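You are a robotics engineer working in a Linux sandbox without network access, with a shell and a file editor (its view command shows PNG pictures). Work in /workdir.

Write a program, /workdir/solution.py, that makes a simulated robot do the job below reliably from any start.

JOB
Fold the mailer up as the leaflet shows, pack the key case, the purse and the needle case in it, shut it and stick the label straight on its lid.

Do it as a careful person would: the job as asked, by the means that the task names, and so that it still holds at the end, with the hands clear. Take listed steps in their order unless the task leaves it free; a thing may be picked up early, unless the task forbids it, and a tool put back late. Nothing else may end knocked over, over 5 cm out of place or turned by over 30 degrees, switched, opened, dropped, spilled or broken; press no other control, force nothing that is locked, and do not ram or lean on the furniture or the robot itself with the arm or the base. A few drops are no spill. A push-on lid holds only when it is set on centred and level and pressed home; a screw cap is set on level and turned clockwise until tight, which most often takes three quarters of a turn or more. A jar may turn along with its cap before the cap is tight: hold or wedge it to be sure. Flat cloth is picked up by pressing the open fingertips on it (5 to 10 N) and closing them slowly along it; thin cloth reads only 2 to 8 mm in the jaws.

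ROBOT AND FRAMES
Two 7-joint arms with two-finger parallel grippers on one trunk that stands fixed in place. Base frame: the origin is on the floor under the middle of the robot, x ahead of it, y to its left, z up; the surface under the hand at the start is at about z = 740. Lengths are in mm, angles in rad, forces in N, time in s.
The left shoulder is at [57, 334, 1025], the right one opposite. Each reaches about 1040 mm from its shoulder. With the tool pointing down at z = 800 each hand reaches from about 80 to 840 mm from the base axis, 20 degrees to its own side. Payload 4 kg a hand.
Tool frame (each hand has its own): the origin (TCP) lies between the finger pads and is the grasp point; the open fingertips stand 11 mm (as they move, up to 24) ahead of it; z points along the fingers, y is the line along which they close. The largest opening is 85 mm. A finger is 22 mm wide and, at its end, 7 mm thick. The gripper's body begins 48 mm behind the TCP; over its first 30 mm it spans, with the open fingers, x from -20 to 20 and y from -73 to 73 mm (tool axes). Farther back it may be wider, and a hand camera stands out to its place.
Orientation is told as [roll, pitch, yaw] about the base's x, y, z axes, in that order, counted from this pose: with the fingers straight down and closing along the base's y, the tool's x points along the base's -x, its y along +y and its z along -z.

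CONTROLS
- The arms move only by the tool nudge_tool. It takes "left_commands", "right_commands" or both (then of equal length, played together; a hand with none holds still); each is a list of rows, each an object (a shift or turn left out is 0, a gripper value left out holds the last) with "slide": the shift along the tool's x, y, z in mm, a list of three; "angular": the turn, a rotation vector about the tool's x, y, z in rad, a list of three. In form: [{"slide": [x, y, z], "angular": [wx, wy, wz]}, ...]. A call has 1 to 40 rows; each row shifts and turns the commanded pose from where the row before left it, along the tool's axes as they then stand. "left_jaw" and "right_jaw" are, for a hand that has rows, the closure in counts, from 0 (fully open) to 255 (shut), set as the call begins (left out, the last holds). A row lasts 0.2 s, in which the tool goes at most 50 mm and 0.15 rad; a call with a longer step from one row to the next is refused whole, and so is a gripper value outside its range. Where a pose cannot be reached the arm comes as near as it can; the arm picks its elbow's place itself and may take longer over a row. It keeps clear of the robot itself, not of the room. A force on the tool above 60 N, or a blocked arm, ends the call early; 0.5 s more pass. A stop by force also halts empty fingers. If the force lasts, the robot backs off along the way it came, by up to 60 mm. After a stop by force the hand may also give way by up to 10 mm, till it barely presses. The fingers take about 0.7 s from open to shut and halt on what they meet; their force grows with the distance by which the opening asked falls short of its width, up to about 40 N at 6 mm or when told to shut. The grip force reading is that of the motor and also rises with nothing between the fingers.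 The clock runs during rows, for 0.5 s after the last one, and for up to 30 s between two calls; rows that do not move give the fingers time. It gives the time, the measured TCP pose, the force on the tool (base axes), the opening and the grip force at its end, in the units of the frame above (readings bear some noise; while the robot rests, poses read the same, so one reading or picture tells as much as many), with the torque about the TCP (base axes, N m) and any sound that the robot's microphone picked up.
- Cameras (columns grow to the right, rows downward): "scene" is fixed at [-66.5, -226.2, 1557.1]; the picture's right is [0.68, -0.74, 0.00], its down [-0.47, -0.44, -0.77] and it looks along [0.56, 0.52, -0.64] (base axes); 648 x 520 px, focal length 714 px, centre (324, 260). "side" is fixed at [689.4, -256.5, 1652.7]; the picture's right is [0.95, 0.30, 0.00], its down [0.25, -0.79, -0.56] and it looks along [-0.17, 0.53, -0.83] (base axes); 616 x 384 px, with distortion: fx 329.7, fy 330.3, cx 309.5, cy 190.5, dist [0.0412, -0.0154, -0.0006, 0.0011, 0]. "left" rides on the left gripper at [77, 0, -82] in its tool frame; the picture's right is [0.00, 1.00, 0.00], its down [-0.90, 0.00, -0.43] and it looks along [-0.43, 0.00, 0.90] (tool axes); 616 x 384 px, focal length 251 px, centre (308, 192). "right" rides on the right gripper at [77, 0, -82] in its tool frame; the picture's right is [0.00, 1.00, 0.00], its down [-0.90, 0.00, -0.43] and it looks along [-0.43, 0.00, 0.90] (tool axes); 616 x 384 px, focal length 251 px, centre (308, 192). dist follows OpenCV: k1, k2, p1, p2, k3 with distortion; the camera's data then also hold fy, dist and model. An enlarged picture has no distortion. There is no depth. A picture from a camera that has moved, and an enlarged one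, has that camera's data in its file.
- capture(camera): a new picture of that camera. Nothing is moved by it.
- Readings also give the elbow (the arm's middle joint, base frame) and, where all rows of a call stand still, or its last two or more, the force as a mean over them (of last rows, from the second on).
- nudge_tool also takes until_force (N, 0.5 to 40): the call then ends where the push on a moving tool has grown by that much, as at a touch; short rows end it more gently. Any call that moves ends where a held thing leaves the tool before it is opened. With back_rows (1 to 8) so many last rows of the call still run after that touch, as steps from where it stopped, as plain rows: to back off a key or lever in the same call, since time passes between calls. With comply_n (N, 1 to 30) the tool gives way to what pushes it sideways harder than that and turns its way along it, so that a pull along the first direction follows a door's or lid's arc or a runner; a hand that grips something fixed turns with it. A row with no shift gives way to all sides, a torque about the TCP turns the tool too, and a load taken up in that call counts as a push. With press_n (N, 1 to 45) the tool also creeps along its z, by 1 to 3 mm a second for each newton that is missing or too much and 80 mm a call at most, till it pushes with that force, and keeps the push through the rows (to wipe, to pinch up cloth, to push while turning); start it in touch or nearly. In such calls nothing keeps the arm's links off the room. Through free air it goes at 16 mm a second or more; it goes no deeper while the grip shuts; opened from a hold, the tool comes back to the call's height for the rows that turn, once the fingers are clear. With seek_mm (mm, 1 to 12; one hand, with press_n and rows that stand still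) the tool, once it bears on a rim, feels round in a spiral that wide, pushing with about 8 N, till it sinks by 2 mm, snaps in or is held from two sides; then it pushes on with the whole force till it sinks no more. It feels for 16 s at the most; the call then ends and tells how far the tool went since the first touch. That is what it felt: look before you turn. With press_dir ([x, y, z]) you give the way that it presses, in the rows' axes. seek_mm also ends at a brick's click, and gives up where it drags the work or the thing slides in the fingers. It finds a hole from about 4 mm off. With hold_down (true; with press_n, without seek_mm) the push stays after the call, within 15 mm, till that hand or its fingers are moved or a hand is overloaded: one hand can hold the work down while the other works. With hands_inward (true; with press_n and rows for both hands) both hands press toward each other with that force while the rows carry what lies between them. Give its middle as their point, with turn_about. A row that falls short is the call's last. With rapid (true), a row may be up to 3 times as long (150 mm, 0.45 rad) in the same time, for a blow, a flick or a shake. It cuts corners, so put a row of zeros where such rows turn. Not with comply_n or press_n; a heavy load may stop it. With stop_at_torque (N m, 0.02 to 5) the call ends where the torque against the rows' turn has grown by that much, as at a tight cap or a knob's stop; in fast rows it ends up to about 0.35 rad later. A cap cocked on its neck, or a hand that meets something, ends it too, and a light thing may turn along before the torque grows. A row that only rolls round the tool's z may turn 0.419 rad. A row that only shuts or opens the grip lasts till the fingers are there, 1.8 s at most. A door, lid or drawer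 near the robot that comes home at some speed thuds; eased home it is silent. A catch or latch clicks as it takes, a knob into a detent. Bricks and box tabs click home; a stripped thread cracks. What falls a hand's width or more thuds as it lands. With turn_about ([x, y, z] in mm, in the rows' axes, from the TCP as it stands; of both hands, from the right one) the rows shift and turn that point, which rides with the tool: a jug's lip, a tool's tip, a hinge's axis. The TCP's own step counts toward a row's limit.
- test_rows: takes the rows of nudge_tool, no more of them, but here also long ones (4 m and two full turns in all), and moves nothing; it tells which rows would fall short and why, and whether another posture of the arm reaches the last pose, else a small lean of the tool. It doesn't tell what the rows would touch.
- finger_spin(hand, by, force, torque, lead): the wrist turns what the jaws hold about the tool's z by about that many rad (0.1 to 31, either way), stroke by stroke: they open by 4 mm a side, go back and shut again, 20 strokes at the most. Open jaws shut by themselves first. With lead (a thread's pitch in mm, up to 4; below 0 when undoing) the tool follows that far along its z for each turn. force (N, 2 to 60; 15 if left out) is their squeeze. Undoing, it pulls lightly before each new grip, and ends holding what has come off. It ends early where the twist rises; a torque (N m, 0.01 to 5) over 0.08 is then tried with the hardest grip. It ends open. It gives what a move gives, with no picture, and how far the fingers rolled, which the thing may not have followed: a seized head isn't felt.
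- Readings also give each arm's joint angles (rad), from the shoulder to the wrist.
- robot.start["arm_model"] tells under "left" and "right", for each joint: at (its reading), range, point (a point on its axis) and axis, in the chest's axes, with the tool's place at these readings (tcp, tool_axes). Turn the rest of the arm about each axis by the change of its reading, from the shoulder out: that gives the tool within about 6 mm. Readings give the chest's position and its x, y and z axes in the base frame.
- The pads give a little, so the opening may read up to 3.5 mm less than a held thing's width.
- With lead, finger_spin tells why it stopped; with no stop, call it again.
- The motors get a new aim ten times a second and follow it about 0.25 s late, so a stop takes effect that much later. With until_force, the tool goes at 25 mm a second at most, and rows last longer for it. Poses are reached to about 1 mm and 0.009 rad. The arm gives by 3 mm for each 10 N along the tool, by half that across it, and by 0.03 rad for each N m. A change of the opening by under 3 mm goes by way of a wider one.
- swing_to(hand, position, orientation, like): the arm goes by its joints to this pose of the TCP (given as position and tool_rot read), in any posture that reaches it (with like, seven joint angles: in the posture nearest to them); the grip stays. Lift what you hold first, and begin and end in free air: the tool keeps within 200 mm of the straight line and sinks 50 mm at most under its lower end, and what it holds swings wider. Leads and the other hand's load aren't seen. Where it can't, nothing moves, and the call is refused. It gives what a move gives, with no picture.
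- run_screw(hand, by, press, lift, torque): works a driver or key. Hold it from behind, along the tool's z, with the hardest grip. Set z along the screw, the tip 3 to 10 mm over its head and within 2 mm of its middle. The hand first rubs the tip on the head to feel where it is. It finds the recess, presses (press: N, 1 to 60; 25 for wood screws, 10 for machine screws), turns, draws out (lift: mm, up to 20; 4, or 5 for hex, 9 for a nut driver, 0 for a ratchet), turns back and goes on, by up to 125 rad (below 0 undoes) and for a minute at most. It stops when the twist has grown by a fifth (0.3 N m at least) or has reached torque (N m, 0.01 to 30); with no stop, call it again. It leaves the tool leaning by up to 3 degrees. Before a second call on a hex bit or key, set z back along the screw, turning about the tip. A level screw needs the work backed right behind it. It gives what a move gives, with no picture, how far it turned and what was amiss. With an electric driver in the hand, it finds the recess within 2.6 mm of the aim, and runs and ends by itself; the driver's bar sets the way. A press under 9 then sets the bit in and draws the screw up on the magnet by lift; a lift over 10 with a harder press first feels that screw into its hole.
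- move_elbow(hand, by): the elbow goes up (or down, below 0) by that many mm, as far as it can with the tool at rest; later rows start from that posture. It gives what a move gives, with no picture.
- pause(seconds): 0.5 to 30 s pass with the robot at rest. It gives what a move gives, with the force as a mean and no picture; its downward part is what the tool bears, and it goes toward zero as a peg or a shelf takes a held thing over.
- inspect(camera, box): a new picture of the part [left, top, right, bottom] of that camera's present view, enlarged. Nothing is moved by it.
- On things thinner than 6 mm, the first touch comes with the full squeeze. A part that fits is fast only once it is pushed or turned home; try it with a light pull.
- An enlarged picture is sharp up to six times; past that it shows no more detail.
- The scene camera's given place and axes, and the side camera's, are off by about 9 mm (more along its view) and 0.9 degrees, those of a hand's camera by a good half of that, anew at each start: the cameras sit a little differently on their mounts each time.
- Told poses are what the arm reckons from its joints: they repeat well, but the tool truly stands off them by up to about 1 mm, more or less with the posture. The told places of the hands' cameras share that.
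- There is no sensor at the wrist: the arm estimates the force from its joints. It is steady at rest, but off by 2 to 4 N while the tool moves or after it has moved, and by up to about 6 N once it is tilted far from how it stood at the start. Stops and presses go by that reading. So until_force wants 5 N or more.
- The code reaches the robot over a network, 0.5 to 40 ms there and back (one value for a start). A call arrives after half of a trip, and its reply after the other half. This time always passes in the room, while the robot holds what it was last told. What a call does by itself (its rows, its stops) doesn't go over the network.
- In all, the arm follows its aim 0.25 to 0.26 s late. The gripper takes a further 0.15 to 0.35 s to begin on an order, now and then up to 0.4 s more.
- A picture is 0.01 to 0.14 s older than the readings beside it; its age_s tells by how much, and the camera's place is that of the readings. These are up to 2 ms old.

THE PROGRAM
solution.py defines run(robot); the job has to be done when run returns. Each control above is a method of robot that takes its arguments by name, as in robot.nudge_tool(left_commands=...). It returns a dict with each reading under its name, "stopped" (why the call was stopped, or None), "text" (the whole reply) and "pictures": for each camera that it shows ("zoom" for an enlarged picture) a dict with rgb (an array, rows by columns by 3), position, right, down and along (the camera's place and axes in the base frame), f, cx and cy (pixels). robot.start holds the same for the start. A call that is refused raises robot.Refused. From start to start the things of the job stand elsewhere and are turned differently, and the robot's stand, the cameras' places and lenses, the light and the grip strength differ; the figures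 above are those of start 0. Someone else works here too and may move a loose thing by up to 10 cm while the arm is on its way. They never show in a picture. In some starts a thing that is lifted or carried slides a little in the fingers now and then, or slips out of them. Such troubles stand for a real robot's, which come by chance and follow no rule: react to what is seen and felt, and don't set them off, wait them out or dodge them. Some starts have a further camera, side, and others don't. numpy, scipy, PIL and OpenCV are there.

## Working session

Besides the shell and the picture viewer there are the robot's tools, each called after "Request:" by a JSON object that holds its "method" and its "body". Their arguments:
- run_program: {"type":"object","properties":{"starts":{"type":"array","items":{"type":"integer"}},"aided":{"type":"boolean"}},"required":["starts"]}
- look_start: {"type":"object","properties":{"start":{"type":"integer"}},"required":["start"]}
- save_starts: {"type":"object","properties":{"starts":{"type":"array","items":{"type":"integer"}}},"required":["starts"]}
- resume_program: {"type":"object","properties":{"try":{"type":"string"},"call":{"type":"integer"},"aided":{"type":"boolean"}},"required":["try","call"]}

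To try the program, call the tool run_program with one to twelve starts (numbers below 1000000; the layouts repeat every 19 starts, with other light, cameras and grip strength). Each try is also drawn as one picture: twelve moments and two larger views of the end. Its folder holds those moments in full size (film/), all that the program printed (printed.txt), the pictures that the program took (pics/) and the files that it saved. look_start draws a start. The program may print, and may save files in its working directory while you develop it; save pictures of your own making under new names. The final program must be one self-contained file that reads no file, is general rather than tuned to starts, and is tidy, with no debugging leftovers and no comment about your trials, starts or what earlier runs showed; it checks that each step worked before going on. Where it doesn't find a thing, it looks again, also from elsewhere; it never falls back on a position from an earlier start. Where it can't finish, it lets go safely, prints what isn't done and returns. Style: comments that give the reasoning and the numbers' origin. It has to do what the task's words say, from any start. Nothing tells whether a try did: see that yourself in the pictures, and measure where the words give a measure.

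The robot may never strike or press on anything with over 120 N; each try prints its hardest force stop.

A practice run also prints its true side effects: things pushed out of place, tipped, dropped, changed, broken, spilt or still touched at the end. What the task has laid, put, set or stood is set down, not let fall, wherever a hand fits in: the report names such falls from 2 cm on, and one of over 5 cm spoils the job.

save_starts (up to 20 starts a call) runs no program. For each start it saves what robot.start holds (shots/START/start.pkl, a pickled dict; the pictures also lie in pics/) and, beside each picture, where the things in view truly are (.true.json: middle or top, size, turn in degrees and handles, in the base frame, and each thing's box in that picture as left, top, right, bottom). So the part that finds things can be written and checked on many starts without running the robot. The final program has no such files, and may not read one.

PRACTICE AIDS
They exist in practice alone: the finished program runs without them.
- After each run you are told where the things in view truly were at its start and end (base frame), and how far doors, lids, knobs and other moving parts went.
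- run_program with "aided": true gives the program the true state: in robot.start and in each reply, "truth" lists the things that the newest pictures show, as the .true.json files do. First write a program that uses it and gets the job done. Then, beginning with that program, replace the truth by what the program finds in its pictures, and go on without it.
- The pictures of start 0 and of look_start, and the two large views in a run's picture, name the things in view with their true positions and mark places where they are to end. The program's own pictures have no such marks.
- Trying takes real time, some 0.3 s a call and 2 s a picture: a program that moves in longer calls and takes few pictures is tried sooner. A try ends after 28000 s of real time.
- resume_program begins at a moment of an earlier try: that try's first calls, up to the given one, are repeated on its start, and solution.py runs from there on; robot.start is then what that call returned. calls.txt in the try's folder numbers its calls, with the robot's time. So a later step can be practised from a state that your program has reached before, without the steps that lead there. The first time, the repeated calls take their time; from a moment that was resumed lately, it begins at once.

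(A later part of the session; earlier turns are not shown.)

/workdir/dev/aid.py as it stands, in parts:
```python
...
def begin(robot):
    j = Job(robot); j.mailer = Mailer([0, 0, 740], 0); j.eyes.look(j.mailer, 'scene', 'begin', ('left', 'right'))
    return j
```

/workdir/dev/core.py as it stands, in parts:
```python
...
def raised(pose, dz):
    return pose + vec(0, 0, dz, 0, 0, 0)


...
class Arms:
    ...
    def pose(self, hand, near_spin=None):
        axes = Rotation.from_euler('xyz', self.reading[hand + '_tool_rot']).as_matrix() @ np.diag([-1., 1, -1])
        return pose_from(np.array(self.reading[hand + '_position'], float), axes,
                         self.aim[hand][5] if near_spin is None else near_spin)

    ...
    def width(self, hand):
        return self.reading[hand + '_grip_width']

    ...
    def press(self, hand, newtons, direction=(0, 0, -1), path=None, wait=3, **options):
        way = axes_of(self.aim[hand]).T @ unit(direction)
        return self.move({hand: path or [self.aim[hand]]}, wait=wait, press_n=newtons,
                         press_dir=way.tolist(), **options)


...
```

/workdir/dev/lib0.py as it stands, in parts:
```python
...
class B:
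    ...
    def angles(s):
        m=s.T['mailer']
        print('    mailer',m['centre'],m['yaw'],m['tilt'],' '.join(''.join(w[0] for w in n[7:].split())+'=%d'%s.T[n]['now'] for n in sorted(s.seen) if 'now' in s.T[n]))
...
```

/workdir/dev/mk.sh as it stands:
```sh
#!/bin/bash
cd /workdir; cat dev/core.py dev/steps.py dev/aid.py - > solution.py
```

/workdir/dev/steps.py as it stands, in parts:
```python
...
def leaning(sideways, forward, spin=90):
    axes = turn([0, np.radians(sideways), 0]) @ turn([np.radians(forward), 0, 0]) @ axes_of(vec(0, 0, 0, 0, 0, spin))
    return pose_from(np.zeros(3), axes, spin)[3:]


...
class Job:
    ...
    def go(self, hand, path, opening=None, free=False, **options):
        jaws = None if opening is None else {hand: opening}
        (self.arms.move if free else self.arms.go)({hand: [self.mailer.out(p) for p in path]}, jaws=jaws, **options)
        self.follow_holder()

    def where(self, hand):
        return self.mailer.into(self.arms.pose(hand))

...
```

Request:
{"method": "resume_program", "body": {"try": "026_start12", "call": 144, "aided": true}}

```text
start 12: the program ran to its end; ended at 491 s after 113 calls; force stops 0; side effects: or box is still touched; picture: runs/032_start12/film.png
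truly, at the start (base frame, mm): mailer middle [516.0, 251.0, 741.0], turned -89.0 degrees; key case middle [454.0, 633.0, 748.0], turned 70.0 degrees; mailer inside top [520.0, 251.0, 743.0], turned -89.0 degrees; purse middle [682.0, 603.0, 749.0], turned 159.0 degrees; needle case middle [645.0, 478.0, 748.0], turned 106.0 degrees; label middle [651.0, 0.0, 815.0], turned -75.0 degrees; mailer right front ear middle [425.0, 126.0, 741.0], turned to -0.0 degrees (shut 90.0, open 0.0); mailer left inner wall middle [511.0, 459.0, 741.0], turned to 0.0 degrees (shut 90.0, open 0.0); mailer right wall top middle [521.0, 80.0, 741.0], turned to 0.0 degrees (shut 90.0, open 0.0); mailer right inner wall middle [521.0, 43.0, 741.0], turned to 0.0 degrees (shut 90.0, open 0.0); mailer right outer wall middle [520.0, 118.0, 741.0], turned to 0.0 degrees (shut 90.0, open 0.0); mailer left wall top middle [512.0, 421.0, 741.0], turned to 0.0 degrees (shut 90.0, open 0.0); mailer front wall middle [421.0, 248.0, 741.0], turned to 0.0 degrees (shut 90.0, open 0.0); mailer left outer wall middle [513.0, 384.0, 741.0], turned to 0.0 degrees (shut 90.0, open 0.0); mailer left front ear middle [419.0, 371.0, 741.0], turned to -0.0 degrees (shut 90.0, open 0.0); mailer left back ear middle [608.0, 375.0, 741.0], turned to 0.0 degrees (shut 90.0, open 0.0)
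truly, at the end (base frame, mm): mailer middle [462.0, 268.0, 741.0], turned -92.0 degrees; key case middle [454.0, 633.0, 748.0], turned 70.0 degrees; mailer inside top [466.0, 268.0, 743.0], turned -92.0 degrees; purse middle [682.0, 603.0, 749.0], turned 159.0 degrees; needle case middle [645.0, 478.0, 748.0], turned 106.0 degrees; label middle [650.0, 0.0, 815.0], turned -75.0 degrees; mailer left front ear middle [431.0, 366.0, 776.0], turned to 86.2 degrees (shut 90.0, open 0.0); mailer left back ear middle [502.0, 363.0, 777.0], turned to 86.5 degrees (shut 90.0, open 0.0); mailer front wall middle [400.0, 270.0, 776.0], turned to 88.0 degrees (shut 90.0, open 0.0); mailer back wall middle [526.0, 265.0, 776.0], turned to 85.9 degrees (shut 90.0, open 0.0); mailer left outer wall middle [467.0, 401.0, 742.0], turned to 0.0 degrees (shut 90.0, open 0.0); mailer left wall top middle [468.0, 438.0, 742.0], turned to -0.0 degrees (shut 90.0, open 0.0); mailer lid middle [532.0, 265.0, 870.0], turned to 0.7 degrees (shut 90.0, open 0.0); mailer left lid wing middle [536.0, 378.0, 871.0], turned to 0.3 degrees (shut 90.0, open 0.0); mailer right front ear middle [424.0, 173.0, 776.0], turned to 87.4 degrees (shut 90.0, open 0.0); mailer right back ear middle [495.0, 171.0, 777.0], turned to 87.9 degrees (shut 90.0, open 0.0)
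truly, parts that move: mailer right front ear turns from 90 (shut) to 0 (open) degrees: -0 at the start, -12.6 to 148.1 on the way, 87.4 at the end; mailer left inner wall turns from 90 (shut) to 0 (open) degrees: 0 at the start, 0 to 0 on the way, -0 at the end; mailer right wall top turns from 90 (shut) to 0 (open) degrees: 0 at the start, -0.9 to 69.7 on the way, 37.2 at the end; mailer right inner wall turns from 90 (shut) to 0 (open) degrees: 0 at the start, -0.1 to 139.3 on the way, 77.9 at the end; mailer right outer wall turns from 90 (shut) to 0 (open) degrees: 0 at the start, -0.1 to 90.4 on the way, 90.3 at the end; mailer left wall top turns from 90 (shut) to 0 (open) degrees: 0 at the start, 0 to 0 on the way, -0 at the end; mailer front wall turns from 90 (shut) to 0 (open) degrees: 0 at the start, 0 to 89.6 on the way, 88 at the end; mailer left outer wall turns from 90 (shut) to 0 (open) degrees: 0 at the start, 0 to 0.1 on the way, 0 at the end
begin       t273 c[461 267] y-92 p [ -2 119 216] F [1 1 1] front=87 back=63 lid=2 flap=11 rfe=-13
held        t285 c[461 267] y-91 p [204   7  -5] F [ 6 -4 32] back=54
75          t290 c[461 267] y-91 p [204   7  -5] F [ 6 -4 32] back=80
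115         t292 c[461 267] y-91 p [204   7  -5] F [ 5 -4 32] back=114
147         t302 c[460 267] y-91 p [204   8  -5] F [ 5 -4 31] back=146 lbe=-24 rbe=-24
back done   t307 c[460 267] y-91 p [204   8  -5] F [ 5 -4 31] back=85 rbe=-9
left back ear t343 c[461 268] y-91 p [-193   28   66] F [-2  4  1] back=80 lbe=87
left front ear t360 c[462 268] y-91 p [-194  -27   65] F [-4  4  2] front=83 lfe=86
right back ear t394 c[461 268] y-91 p [194  32  68] F [ 0  0 -2] rbe=88
right front ear t412 c[462 268] y-91 p [192 -28  68] F [-1  0  0] front=82 rfe=87
true front  t416 c[462 268] y-91 p [ 76 -75  51] F [-1 -1 -3] front=90
true back   t425 c[462 268] y-91 p [75 75 50] F [-3  1  1] front=88 back=88
trued       t427 c[462 268] y-91 p [-42  -3   5] F [-1 -4 31] back=86
before      t434 c[462 268] y-91 p [254   1  60] F [1 1 1] 
prise [ 9.5 11.2 11.1] 10.1
prised      t446 c[462 268] y-91 p [260   1  40] F [0 0 0] ri=13
hooked      t451 c[463 268] y-91 p [171  -1  93] F [ 0 -1 -2] ro=21 rt=8 ri=25
outer up    t456 c[463 268] y-91 p [ 69   0 121] F [-1  0  0] ro=83 rt=5 ri=21
outer free  t459 c[463 268] y-91 p [255   0  89] F [-2 -1  0] rt=1 ri=15
under       t464 c[463 268] y-91 p [116  -1  82] F [0 0 0] ro=84 rt=3 ri=18 rfe=89
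curl        t469 c[463 268] y-91 p [73  1 27] F [ 4  0 -3] rt=13 ri=117
w12.9       t476 c[462 268] y-92 p [94  1 32] F [-2  4 -2] ro=90 rt=48 ri=125 rbe=90
press 15    t480 c[462 268] y-92 p [94 -1 11] F [ 5 -1 14] rt=54 ri=122
press 28    t482 c[462 268] y-92 p [93 -1  9] F [ 8 -4 28] rt=70 ri=107
   STOP stopped in row 2 (right hand): the held thing left the tool; the commanded pose is now the measured one
pinch w9.2  t484 c[462 268] y-92 p [96 -2 10] F [10 -2  9] rt=68 ri=112
open        t486 c[462 268] y-92 p [96 -2 11] F [3 2 1] rt=61
done        t488 c[462 268] y-92 p [ 92  -1 118] F [ 0  0 -2] rt=37 ri=78 rfe=87 rbe=88
```

```bash
cd /workdir; tail -20 runs/032_start12/calls.txt | tr '\n' ';'
dev/mk.sh <<'EOF'
def run(robot):
    j=begin(robot); m=j.mailer; arms=j.arms
    j.arms.aim['right']=j.arms.pose('right',0); j.arms.aim['left']=j.arms.pose('left',90)
    look=lambda t:j.eyes.look(m,'right',t)
    p=j.where('right')
    for lean,z,w in ((32,22,13),(40,30,11.5)):
        q=np.r_[95,8,z,leaning(0,lean)]
        j.go('right',[q],w,speed=30,spin_rate=15,loaded=True,free=True); look('w%.1f'%arms.width('right'))
        for n in (20,32,45):
            arms.press('right',n,wait=10); look('press %d'%n); print(j.where('right'))
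        here=j.where('right')
        j.go('right',[raised(here,6)],17,wait=3,free=True); look('eased')
        if m.angles['right top']>75: break
    j.go('right',[raised(here,6)],24,wait=3,free=True); look('open')
    if m.angles['right top']>70:
        j.go('right',[raised(p,90)],speed=80); look('done')
EOF
```

```text
238 473.5 s nudge_tool;239 474.9 s nudge_tool;240 476.5 s nudge_tool;241 476.5 s capture;242 477.6 s nudge_tool;243 479.5 s nudge_tool;244 479.6 s capture;245 481.6 s nudge_tool;246 481.6 s capture;247 482.6 s nudge_tool;248 483.8 s nudge_tool;249 483.8 s capture;250 485.9 s nudge_tool;251 485.9 s capture;252 488.3 s nudge_tool;253 488.4 s capture;254 488.5 s capture;255 491.0 s nudge_tool;256 491.0 s capture;257 491.0 s inspect;
```

Request:
{"method": "resume_program", "body": {"try": "032_start12", "call": 240, "aided": true}}

```text
start 12: the program ran to its end; ended at 502 s after 25 calls; force stops 0; side effects: or box is still touched; or box right roll is still touched; picture: runs/033_start12/film.png
truly, at the start (base frame, mm): mailer middle [516.0, 251.0, 741.0], turned -89.0 degrees; key case middle [454.0, 633.0, 748.0], turned 70.0 degrees; mailer inside top [520.0, 251.0, 743.0], turned -89.0 degrees; purse middle [682.0, 603.0, 749.0], turned 159.0 degrees; needle case middle [645.0, 478.0, 748.0], turned 106.0 degrees; label middle [651.0, 0.0, 815.0], turned -75.0 degrees; mailer right front ear middle [425.0, 126.0, 741.0], turned to -0.0 degrees (shut 90.0, open 0.0); mailer left inner wall middle [511.0, 459.0, 741.0], turned to 0.0 degrees (shut 90.0, open 0.0); mailer right wall top middle [521.0, 80.0, 741.0], turned to 0.0 degrees (shut 90.0, open 0.0); mailer right inner wall middle [521.0, 43.0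, 741.0], turned to 0.0 degrees (shut 90.0, open 0.0); mailer right outer wall middle [520.0, 118.0, 741.0], turned to 0.0 degrees (shut 90.0, open 0.0); mailer left wall top middle [512.0, 421.0, 741.0], turned to 0.0 degrees (shut 90.0, open 0.0); mailer front wall middle [421.0, 248.0, 741.0], turned to 0.0 degrees (shut 90.0, open 0.0); mailer left outer wall middle [513.0, 384.0, 741.0], turned to 0.0 degrees (shut 90.0, open 0.0); mailer left front ear middle [419.0, 371.0, 741.0], turned to -0.0 degrees (shut 90.0, open 0.0); mailer left back ear middle [608.0, 375.0, 741.0], turned to 0.0 degrees (shut 90.0, open 0.0)
truly, at the end (base frame, mm): mailer middle [462.0, 268.0, 741.0], turned -92.0 degrees; key case middle [454.0, 633.0, 748.0], turned 70.0 degrees; mailer inside top [466.0, 267.0, 743.0], turned -92.0 degrees; purse middle [682.0, 603.0, 749.0], turned 159.0 degrees; needle case middle [645.0, 478.0, 748.0], turned 106.0 degrees; label middle [650.0, 0.0, 815.0], turned -75.0 degrees; mailer right inner wall middle [459.0, 178.0, 779.0], turned to 106.1 degrees (shut 90.0, open 0.0); mailer right outer wall middle [459.0, 169.0, 776.0], turned to 89.7 degrees (shut 90.0, open 0.0); mailer right wall top middle [459.0, 172.0, 812.0], turned to 70.0 degrees (shut 90.0, open 0.0); mailer right front ear middle [424.0, 174.0, 776.0], turned to 89.5 degrees (shut 90.0, open 0.0); mailer right back ear middle [495.0, 171.0, 777.0], turned to 89.5 degrees (shut 90.0, open 0.0); mailer left front ear middle [431.0, 365.0, 776.0], turned to 86.2 degrees (shut 90.0, open 0.0); mailer left back ear middle [502.0, 363.0, 777.0], turned to 86.5 degrees (shut 90.0, open 0.0); mailer front wall middle [400.0, 270.0, 776.0], turned to 88.0 degrees (shut 90.0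, open 0.0); mailer back wall middle [526.0, 265.0, 776.0], turned to 85.9 degrees (shut 90.0, open 0.0); mailer left outer wall middle [467.0, 400.0, 742.0], turned to 0.0 degrees (shut 90.0, open 0.0)
truly, parts that move: mailer right front ear turns from 90 (shut) to 0 (open) degrees: -0 at the start, -12.6 to 148.1 on the way, 89.5 at the end; mailer left inner wall turns from 90 (shut) to 0 (open) degrees: 0 at the start, 0 to 0 on the way, -0 at the end; mailer right wall top turns from 90 (shut) to 0 (open) degrees: 0 at the start, -0.9 to 70.8 on the way, 70 at the end; mailer right inner wall turns from 90 (shut) to 0 (open) degrees: 0 at the start, -0.1 to 139.3 on the way, 106.1 at the end; mailer right outer wall turns from 90 (shut) to 0 (open) degrees: 0 at the start, -0.1 to 90.4 on the way, 89.7 at the end; mailer left wall top turns from 90 (shut) to 0 (open) degrees: 0 at the start, 0 to 0 on the way, -0 at the end; mailer front wall turns from 90 (shut) to 0 (open) degrees: 0 at the start, 0 to 89.6 on the way, 88 at the end; mailer left outer wall turns from 90 (shut) to 0 (open) degrees: 0 at the start, 0 to 0.1 on the way, 0 at the end
begin       t476 c[462 268] y-92 p [-42  -3   5] F [ 0 -2 31] front=88 back=86 lfe=86 lbe=86 ro=90 rt=48 ri=125 rfe=90 rbe=90
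w13.9       t479 c[462 268] y-92 p [93  5 24] F [-1 -3  4] 
press 20    t482 c[462 268] y-92 p [93  6 17] F [ 3 -4 20] rt=70 ri=105
[ 93.1   6.1  17.4   0.3 -31.3  90.1]
press 32    t484 c[462 268] y-92 p [93  6 17] F [ 7 -7 32] 
[ 92.9   6.2  17.    0.5 -31.1  90.1]
press 45    t487 c[462 268] y-92 p [93  6 17] F [ 10 -10  44] 
[ 92.7   6.4  16.8   0.8 -30.9  90. ]
eased       t489 c[462 268] y-92 p [91  7 17] F [ 6 -6 34] rt=69 ri=106
w13.3       t490 c[462 268] y-92 p [94 14 24] F [-4  8 22] 
press 20    t493 c[462 268] y-92 p [94 14 25] F [-3  5 20] 
[ 94.   14.3  25.   -0.2 -39.8  90. ]
press 32    t496 c[462 268] y-92 p [94 14 25] F [-1  4 31] 
[ 94.   14.1  24.8  -0.2 -39.8  89.9]
press 45    t499 c[462 268] y-92 p [94 14 25] F [ 3  0 45] 
[ 93.9  14.   24.5  -0.1 -39.7  89.7]
eased       t501 c[462 268] y-92 p [94 14 25] F [ 0  3 36] 
open        t502 c[462 268] y-92 p [94 14 25] F [-2  5 27]
```

```bash
cd /workdir; dev/mk.sh <<'EOF'
def run(robot):
    j=begin(robot); m=j.mailer; arms=j.arms
    j.arms.aim['right']=j.arms.pose('right',0); j.arms.aim['left']=j.arms.pose('left',90)
    def look(t):
        j.eyes.look(m,'right',t); print('     ',[m.angles['right '+n] for n in('outer','top','inner')],arms.width('right'),arms.reading['right_grasp_force'],j.where('right'))
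    p=j.where('right')
    q=np.r_[95,6,21,leaning(0,30)]
    j.go('right',[q],13,speed=30,spin_rate=15,loaded=True,free=True)
    j.go('right',[q],9,wait=3,loaded=True,free=True); look('light')
    z=21
    for dz in (5,5,5):
        z-=dz; j.go('right',[raised(q,z-21)],speed=10,wait=2,loaded=True,free=True); look('down %d'%z)
    if m.angles['right top']<80:
        for w in (3,9.5):
            j.go('right',[raised(q,z-21)],w,wait=3,loaded=True,free=True); look('w %d'%w)
    j.go('right',[raised(q,z-21)],22,wait=3,loaded=True,free=True); look('open')
    j.go('right',[raised(q,5)],speed=30,wait=3,free=True); look('up')
    if m.angles['right top']>75:
        j.go('right',[raised(q,90)],speed=80); look('done')
EOF
```

```text
(no output)
```

Request:
{"method": "resume_program", "body": {"try": "032_start12", "call": 240, "aided": true}}

```text
start 12: the program ran to its end; ended at 495 s after 21 calls; force stops 0; side effects: or box is still touched; or box right inner is still touched; picture: runs/034_start12/film.png
truly, at the start (base frame, mm): mailer middle [516.0, 251.0, 741.0], turned -89.0 degrees; key case middle [454.0, 633.0, 748.0], turned 70.0 degrees; mailer inside top [520.0, 251.0, 743.0], turned -89.0 degrees; purse middle [682.0, 603.0, 749.0], turned 159.0 degrees; needle case middle [645.0, 478.0, 748.0], turned 106.0 degrees; label middle [651.0, 0.0, 815.0], turned -75.0 degrees; mailer right front ear middle [425.0, 126.0, 741.0], turned to -0.0 degrees (shut 90.0, open 0.0); mailer left inner wall middle [511.0, 459.0, 741.0], turned to 0.0 degrees (shut 90.0, open 0.0); mailer right wall top middle [521.0, 80.0, 741.0], turned to 0.0 degrees (shut 90.0, open 0.0); mailer right inner wall middle [521.0, 43.0, 741.0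], turned to 0.0 degrees (shut 90.0, open 0.0); mailer right outer wall middle [520.0, 118.0, 741.0], turned to 0.0 degrees (shut 90.0, open 0.0); mailer left wall top middle [512.0, 421.0, 741.0], turned to 0.0 degrees (shut 90.0, open 0.0); mailer front wall middle [421.0, 248.0, 741.0], turned to 0.0 degrees (shut 90.0, open 0.0); mailer left outer wall middle [513.0, 384.0, 741.0], turned to 0.0 degrees (shut 90.0, open 0.0); mailer left front ear middle [419.0, 371.0, 741.0], turned to -0.0 degrees (shut 90.0, open 0.0); mailer left back ear middle [608.0, 375.0, 741.0], turned to 0.0 degrees (shut 90.0, open 0.0)
truly, at the end (base frame, mm): mailer middle [462.0, 268.0, 741.0], turned -92.0 degrees; key case middle [454.0, 633.0, 748.0], turned 70.0 degrees; mailer inside top [466.0, 268.0, 743.0], turned -92.0 degrees; purse middle [682.0, 603.0, 749.0], turned 159.0 degrees; needle case middle [645.0, 478.0, 748.0], turned 106.0 degrees; label middle [650.0, 0.0, 815.0], turned -75.0 degrees; mailer right inner wall middle [459.0, 180.0, 781.0], turned to 120.8 degrees (shut 90.0, open 0.0); mailer right outer wall middle [459.0, 170.0, 776.0], turned to 90.1 degrees (shut 90.0, open 0.0); mailer right wall top middle [459.0, 172.0, 813.0], turned to 51.0 degrees (shut 90.0, open 0.0); mailer right back ear middle [495.0, 171.0, 776.0], turned to 89.7 degrees (shut 90.0, open 0.0); mailer left front ear middle [431.0, 366.0, 776.0], turned to 86.2 degrees (shut 90.0, open 0.0); mailer left back ear middle [502.0, 363.0, 776.0], turned to 86.5 degrees (shut 90.0, open 0.0); mailer front wall middle [400.0, 270.0, 776.0], turned to 88.1 degrees (shut 90.0, open 0.0); mailer back wall middle [526.0, 265.0, 776.0], turned to 86.1 degrees (shut 90.0, open 0.0);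 mailer left outer wall middle [467.0, 401.0, 742.0], turned to 0.0 degrees (shut 90.0, open 0.0); mailer right lid wing middle [528.0, 152.0, 871.0], turned to 0.3 degrees (shut 90.0, open 0.0)
truly, parts that move: mailer right front ear turns from 90 (shut) to 0 (open) degrees: -0 at the start, -0 to -0 on the way, -0 at the end; mailer left inner wall turns from 90 (shut) to 0 (open) degrees: 0 at the start, 0 to 0 on the way, 0 at the end; mailer right wall top turns from 90 (shut) to 0 (open) degrees: 0 at the start, 0 to 60.9 on the way, 51 at the end; mailer right inner wall turns from 90 (shut) to 0 (open) degrees: 0 at the start, 0 to 126 on the way, 120.8 at the end; mailer right outer wall turns from 90 (shut) to 0 (open) degrees: 0 at the start, 0 to 90.4 on the way, 90.1 at the end; mailer left wall top turns from 90 (shut) to 0 (open) degrees: 0 at the start, 0 to 0 on the way, 0 at the end; mailer front wall turns from 90 (shut) to 0 (open) degrees: 0 at the start, 0 to 88.1 on the way, 88.1 at the end; mailer left outer wall turns from 90 (shut) to 0 (open) degrees: 0 at the start, 0 to 0 on the way, 0 at the end
begin       t476 c[462 268] y-92 p [-42  -3   5] F [ 0 -2 31] front=88 back=86 lfe=86 lbe=86 ro=90 rt=48 ri=125 rbe=90
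light       t481 c[462 268] y-92 p [95  4 21] F [ 0 -1 -1] rt=58 ri=122
      [90.4, 57.8, 121.7] 9.2 39.6 [ 95.4   3.6  21.4   0.  -29.6  90.3]
   STOP stopped in row 2 (right hand): the held thing left the tool; the commanded pose is now the measured one
down 16     t483 c[462 268] y-92 p [95  5 21] F [ 3 -3  6] rt=59 ri=120
      [90.4, 59.3, 120.3] 9.2 14.3 [ 95.4   4.7  20.9   0.2 -29.8  90.2]
down 11     t485 c[462 268] y-92 p [95  5 21] F [ 5 -5 13] 
      [90.4, 60.2, 119.4] 9.2 13.8 [ 95.5   4.8  20.7  -0.2 -30.2  90.1]
down 6      t487 c[462 268] y-92 p [96  6 18] F [ 6 -6 18] rt=61 ri=119
      [90.4, 60.6, 119.0] 9.2 14.4 [ 95.6   5.7  18.4  -0.1 -30.4  89.9]
w 3         t489 c[462 268] y-92 p [96  6 18] F [ 6 -5 18] 
      [90.3, 60.9, 118.7] 9.2 22.7 [ 95.6   5.7  18.3  -0.1 -30.3  89.9]
w 9         t492 c[462 268] y-92 p [95  6 18] F [ 3 -1  0] rt=57 ri=121
      [90.4, 57.4, 120.8] 10.5 1.1 [ 95.1   5.9  18.4   0.2 -30.1  90. ]
open        t493 c[462 268] y-92 p [96  6 19] F [2 1 1] rt=55 ri=118
      [90.3, 54.9, 118.1] 22.8 0.4 [ 95.7   5.9  18.6  -0.1 -30.1  90.1]
up          t495 c[462 268] y-92 p [96  6 27] F [ 0 -1 -2] rt=51 ri=121
      [90.1, 51.0, 120.8] 22.8 0.9 [ 95.7   6.1  26.7   0.  -30.1  90.2]
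```

```bash
cd /workdir; wc -l dev/*.py; cat dev/core.py
```

```text
   48 dev/aid.py
   56 dev/chk.py
  243 dev/core.py
    6 dev/dry.py
   85 dev/kin.py
   92 dev/lib0.py
   26 dev/model.py
    9 dev/mont.py
   20 dev/ortho.py
   39 dev/paths.py
  291 dev/steps.py
   24 dev/tops.py
  939 total
import re

import cv2
import numpy as np
from scipy.spatial.transform import Rotation

HANDS = ('left', 'right')
TIP = 24.0            # the shut fingertips stand this far ahead of the TCP
CARD = 3.0            # thickness of the board; its creases lie at half of that


class Failed(Exception):
    """A step that could not be done."""


def sind(a):
    return np.sin(np.radians(a))


def cosd(a):
    return np.cos(np.radians(a))


def vec(*a):
    return np.array(a, float)


def unit(v):
    return np.asarray(v, float) / np.linalg.norm(v)


def wrap(a, period=360.0):
    return (a + period / 2) % period - period / 2


def turn(rotvec):
    return cv2.Rodrigues(np.asarray(rotvec, float))[0]


def turn_z(a):
    return turn([0, 0, np.radians(a)])


# A pose is six numbers: where the shut fingertips are (x, y, z), how many degrees the hand
# leans from upright toward x and toward y, and the bearing of the tool's x (the camera's side).
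# Poses are blended number by number, so the wrist always turns the way that is meant.

def axes_of(pose):
    return turn(np.radians([-pose[4], pose[3], 0])) @ turn_z(pose[5]) @ np.diag([1., -1, -1])


def tcp_of(pose):
    return pose[:3] - TIP * axes_of(pose)[:, 2]


def pose_from(tcp, axes, near_spin):
    up = -axes[:, 2]
    lean = up[:2] / max(np.hypot(*up[:2]), 1e-9) * np.degrees(np.arccos(np.clip(up[2], -1, 1)))
    x = turn(np.radians([lean[1], -lean[0], 0])) @ axes[:, 0]
    spin = near_spin + wrap(np.degrees(np.arctan2(x[1], x[0])) - near_spin)
    return np.r_[tcp + TIP * axes[:, 2], lean, spin]


def raised(pose, dz):
    return pose + vec(0, 0, dz, 0, 0, 0)


# Corners of the shut fingers' end, from the tip, in tool axes: the pads and their backing.
TIP_CORNERS = np.array([[sx * x, sy * y, z] for x, y, z in ((11, 6.3, 0), (7, 12.5, -6.5))
                        for sx in (-1, 1) for sy in (-1, 1)])


def touching(point, normal, hold, pads_only=False):
    """The pose in which the fingers' foremost corner along `normal` lies at `point`.

    `hold` is (lean, lean, spin). Across the normal, level, the fingers stay centred on the point.
    """
    corners = (TIP_CORNERS[:4] if pads_only else TIP_CORNERS) @ axes_of(np.r_[0, 0, 0, hold]).T
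    depth = corners @ unit(normal)
    weight = np.exp((depth - depth.max()) / 0.5)
    offset = weight @ corners / weight.sum()
    offset += unit(normal) * (depth.max() - offset @ unit(normal))
    across = np.cross(normal, [0, 0, 1])
    if np.linalg.norm(across) > 1e-3:
        offset -= unit(across) * (offset @ unit(across))
    else:
        offset[:2] = 0
    return np.r_[point - offset, hold]


class Arms:
    """Both arms: turns lists of poses into the rows of nudge_tool."""

    def __init__(self, robot):
        self.robot = robot
        self.reading = robot.start
        self.heard = []
        self.aim = {hand: self.pose(hand, 90.0) for hand in HANDS}

    def note(self, reply):
        if 'left_position' in reply:
            self.reading = reply
        self.heard += re.findall(r'[^\n]*(?:click|thud|crack|sound)[^\n]*', reply['text'])
        return reply

    def pose(self, hand, near_spin=None):
        axes = Rotation.from_euler('xyz', self.reading[hand + '_tool_rot']).as_matrix() @ np.diag([-1., 1, -1])
        return pose_from(np.array(self.reading[hand + '_position'], float), axes,
                         self.aim[hand][5] if near_spin is None else near_spin)

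    def force(self, hand):
        return np.array(self.reading[hand + '_contact_force'], float)

    def width(self, hand):
        return self.reading[hand + '_grip_width']

    def rows(self, paths, speed, spin_rate):
        """Rows for hands that pass their n-th poses together, and the pose that each row heads for."""
        at = {hand: self.aim[hand] for hand in paths}
        rows, legs = {hand: [] for hand in paths}, []
        for leg in range(max(map(len, paths.values()))):
            goal = {hand: path[min(leg, len(path) - 1)] for hand, path in paths.items()}
            seconds = max(max(np.linalg.norm(tcp_of(goal[h]) - tcp_of(at[h])) / speed,
                              (np.hypot(*(goal[h] - at[h])[3:5]) + abs(goal[h][5] - at[h][5])) / spin_rate)
                          for h in paths)
            count = max(1, int(np.ceil(seconds / 0.2 - 1e-6)))     # a row lasts 0.2 s
            for hand in paths:
                steps = np.linspace(at[hand], goal[hand], count + 1)
                for a, b in zip(steps, steps[1:]):
                    axes = axes_of(a)
                    rows[hand].append({'slide': (axes.T @ (tcp_of(b) - tcp_of(a))).tolist(),
                                       'angular': Rotation.from_matrix(axes.T @ axes_of(b)).as_rotvec().tolist()})
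            at, legs = goal, legs + [leg] * count
        return rows, legs

    def move(self, paths, speed=200.0, spin_rate=40.0, jaws=None, wait=0, loaded=False, **options):
        """Moves hands along {hand: [poses]}; jaws is {hand: opening in mm}.

        The arm is soft, so under load (`loaded`) the aim, not the reading, is where the next
        move starts from. Returns why the move was stopped, or None.
        """
        paths = {hand: [np.asarray(p, float) for p in path] for hand, path in paths.items()}
        for hand, opening in (jaws or {}).items():
            options[hand + '_jaw'] = int(np.clip(round((85.3 - opening) / 0.336), 0, 255)) if opening else 255
        while True:
            rows, legs = self.rows(paths, speed, spin_rate)
            for hand in rows:
                rows[hand] += [{'slide': [0, 0, 0]}] * wait
            for first in range(0, len(legs) + wait, 40):
                reply = self.note(self.robot.nudge_tool(
                    **{hand + '_commands': r[first:first + 40] for hand, r in rows.items()}, **options))
                stopped = reply['stopped'] or ('out of reach' if 'short by' in reply['text'] else None)
                if stopped:
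                    print('   STOP', stopped[:110])
                    break
            for hand, path in paths.items():
                self.aim[hand] = path[-1]
                now = self.pose(hand)
                adrift = np.linalg.norm(now[:3] - path[-1][:3]) > 1.5 or np.abs(now[3:] - path[-1][3:]).max() > 0.8
                if stopped or 'press_n' in options or (adrift and not loaded):
                    self.aim[hand] = now
            if not (stopped and 'left the tool' in stopped):
                return stopped
            # Card that merely lay against both fingers counts as held; carry on from that row.
            row = re.search(r'row (\d+)', stopped)
            leg = legs[min(first + int(row[1]) - 1, len(legs) - 1)] if row else legs[-1]
            paths = {hand: path[min(leg, len(path) - 1):] for hand, path in paths.items()}

    def go(self, paths, **options):
        """A move that has to get through."""
        stopped = self.move(paths, **options)
        if stopped:
            raise Failed('a move was stopped: ' + stopped[:90])

    def press(self, hand, newtons, direction=(0, 0, -1), path=None, wait=3, **options):
        way = axes_of(self.aim[hand]).T @ unit(direction)
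        return self.move({hand: path or [self.aim[hand]]}, wait=wait, press_n=newtons,
                         press_dir=way.tolist(), **options)


# The blank, as measured flat: u to the right and v toward the lid, from the middle of the bottom.
# Each panel: the panel it hangs on, a point of its crease, the way it points, its outline.

def both_sides(points):
    return points + [(-u, v) for u, v in points[::-1]]


PANELS = {
    'bottom': (None, None, None, both_sides([(98.2, -61.4), (98.2, 61.4)])),
    'front': ('bottom', (0, -61.4), (0, -1), both_sides(
        [(0.1, -119.5), (7.8, -122.7), (11, -130.5), (95, -130.5), (95, -61.4)])),
    'back': ('bottom', (0, 61.4), (0, 1), both_sides([(95, 61.4), (95, 130.2)])),
    'lid': ('back', (0, 130.2), (0, 1), both_sides([(87, 130.2), (87, 249.6)])),
    'flap': ('lid', (0, 249.6), (0, 1), both_sides(
        [(82.5, 249.6), (82.5, 289), (79.5, 300), (71.5, 308.5), (60, 311.5)])),
}
EAR = [(95, 65), (148.5, 65), (152.5, 69), (152.5, 113.5), (127.5, 127), (95, 128.3)]
SIDE_PANELS = {
    'outer': ('bottom', 98.2, [(98.2, -63.5), (167.3, -63.5), (167.3, 63.5), (98.2, 63.5)]),
    'top': ('outer', 167.3, [(167.3, -59.5), (174.1, -59.5), (174.1, 59.5), (167.3, 59.5)]),
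    'inner': ('top', 174.1, [(174.1, -59.5), (242, -56.5), (242, -44), (245, -44), (245, -22), (242, -22),
                             (242, 22), (245, 22), (245, 44), (242, 44), (242, 56.5), (174.1, 59.5)]),
    'front ear': ('front', 95, [(u, -v) for u, v in EAR[::-1]]),
    'back ear': ('back', 95, EAR),
    'wing': ('lid', 87, [(87, 132), (103, 136), (125, 151), (140, 167), (149, 184), (149, 224), (87, 246)]),
}
SIDE = {'left': -1, 'right': 1}
for _side, _s in SIDE.items():
    for _name, (_parent, _u, _outline) in SIDE_PANELS.items():
        PANELS[f'{_side} {_name}'] = (_parent if _parent in PANELS else f'{_side} {_parent}', (_s * _u, 0), (_s, 0),
                                      [(_s * u, v) for u, v in _outline][::_s])


def panel_frames(angles):
    """For each panel, the turn and shift that take its flat outline to its folded place."""
    frames = {'bottom': (np.eye(3), vec(0, 0, CARD / 2))}
    for name, (parent, point, way, _) in PANELS.items():
        if parent:
            fold = turn(np.radians(angles.get(name, 0.0)) * vec(way[1], -way[0], 0))
            axes, shift = frames[parent]
            point = vec(*point, 0)
            frames[name] = axes @ fold, shift + axes @ (point - fold @ point)
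    return frames


class Mailer:
    """Where the mailer is believed to lie and how far each crease is folded, in degrees."""

    def __init__(self, centre, yaw):
        self.centre, self.yaw = np.array(centre, float), yaw
        self.angles = {name: 0.0 for name in PANELS if name != 'bottom'}

    def way(self, direction):
        return turn_z(self.yaw) @ np.asarray(direction, float)

    def out(self, pose):
        """A pose in the mailer's frame, given in the robot's."""
        pose = np.asarray(pose, float)
        return np.r_[self.centre + self.way(pose[:3]), self.way([*pose[3:5], 0])[:2], pose[5] + self.yaw]

    def into(self, pose):
        back = turn_z(-self.yaw)
        return np.r_[back @ (pose[:3] - self.centre), (back @ [*pose[3:5], 0])[:2], pose[5] - self.yaw]
```

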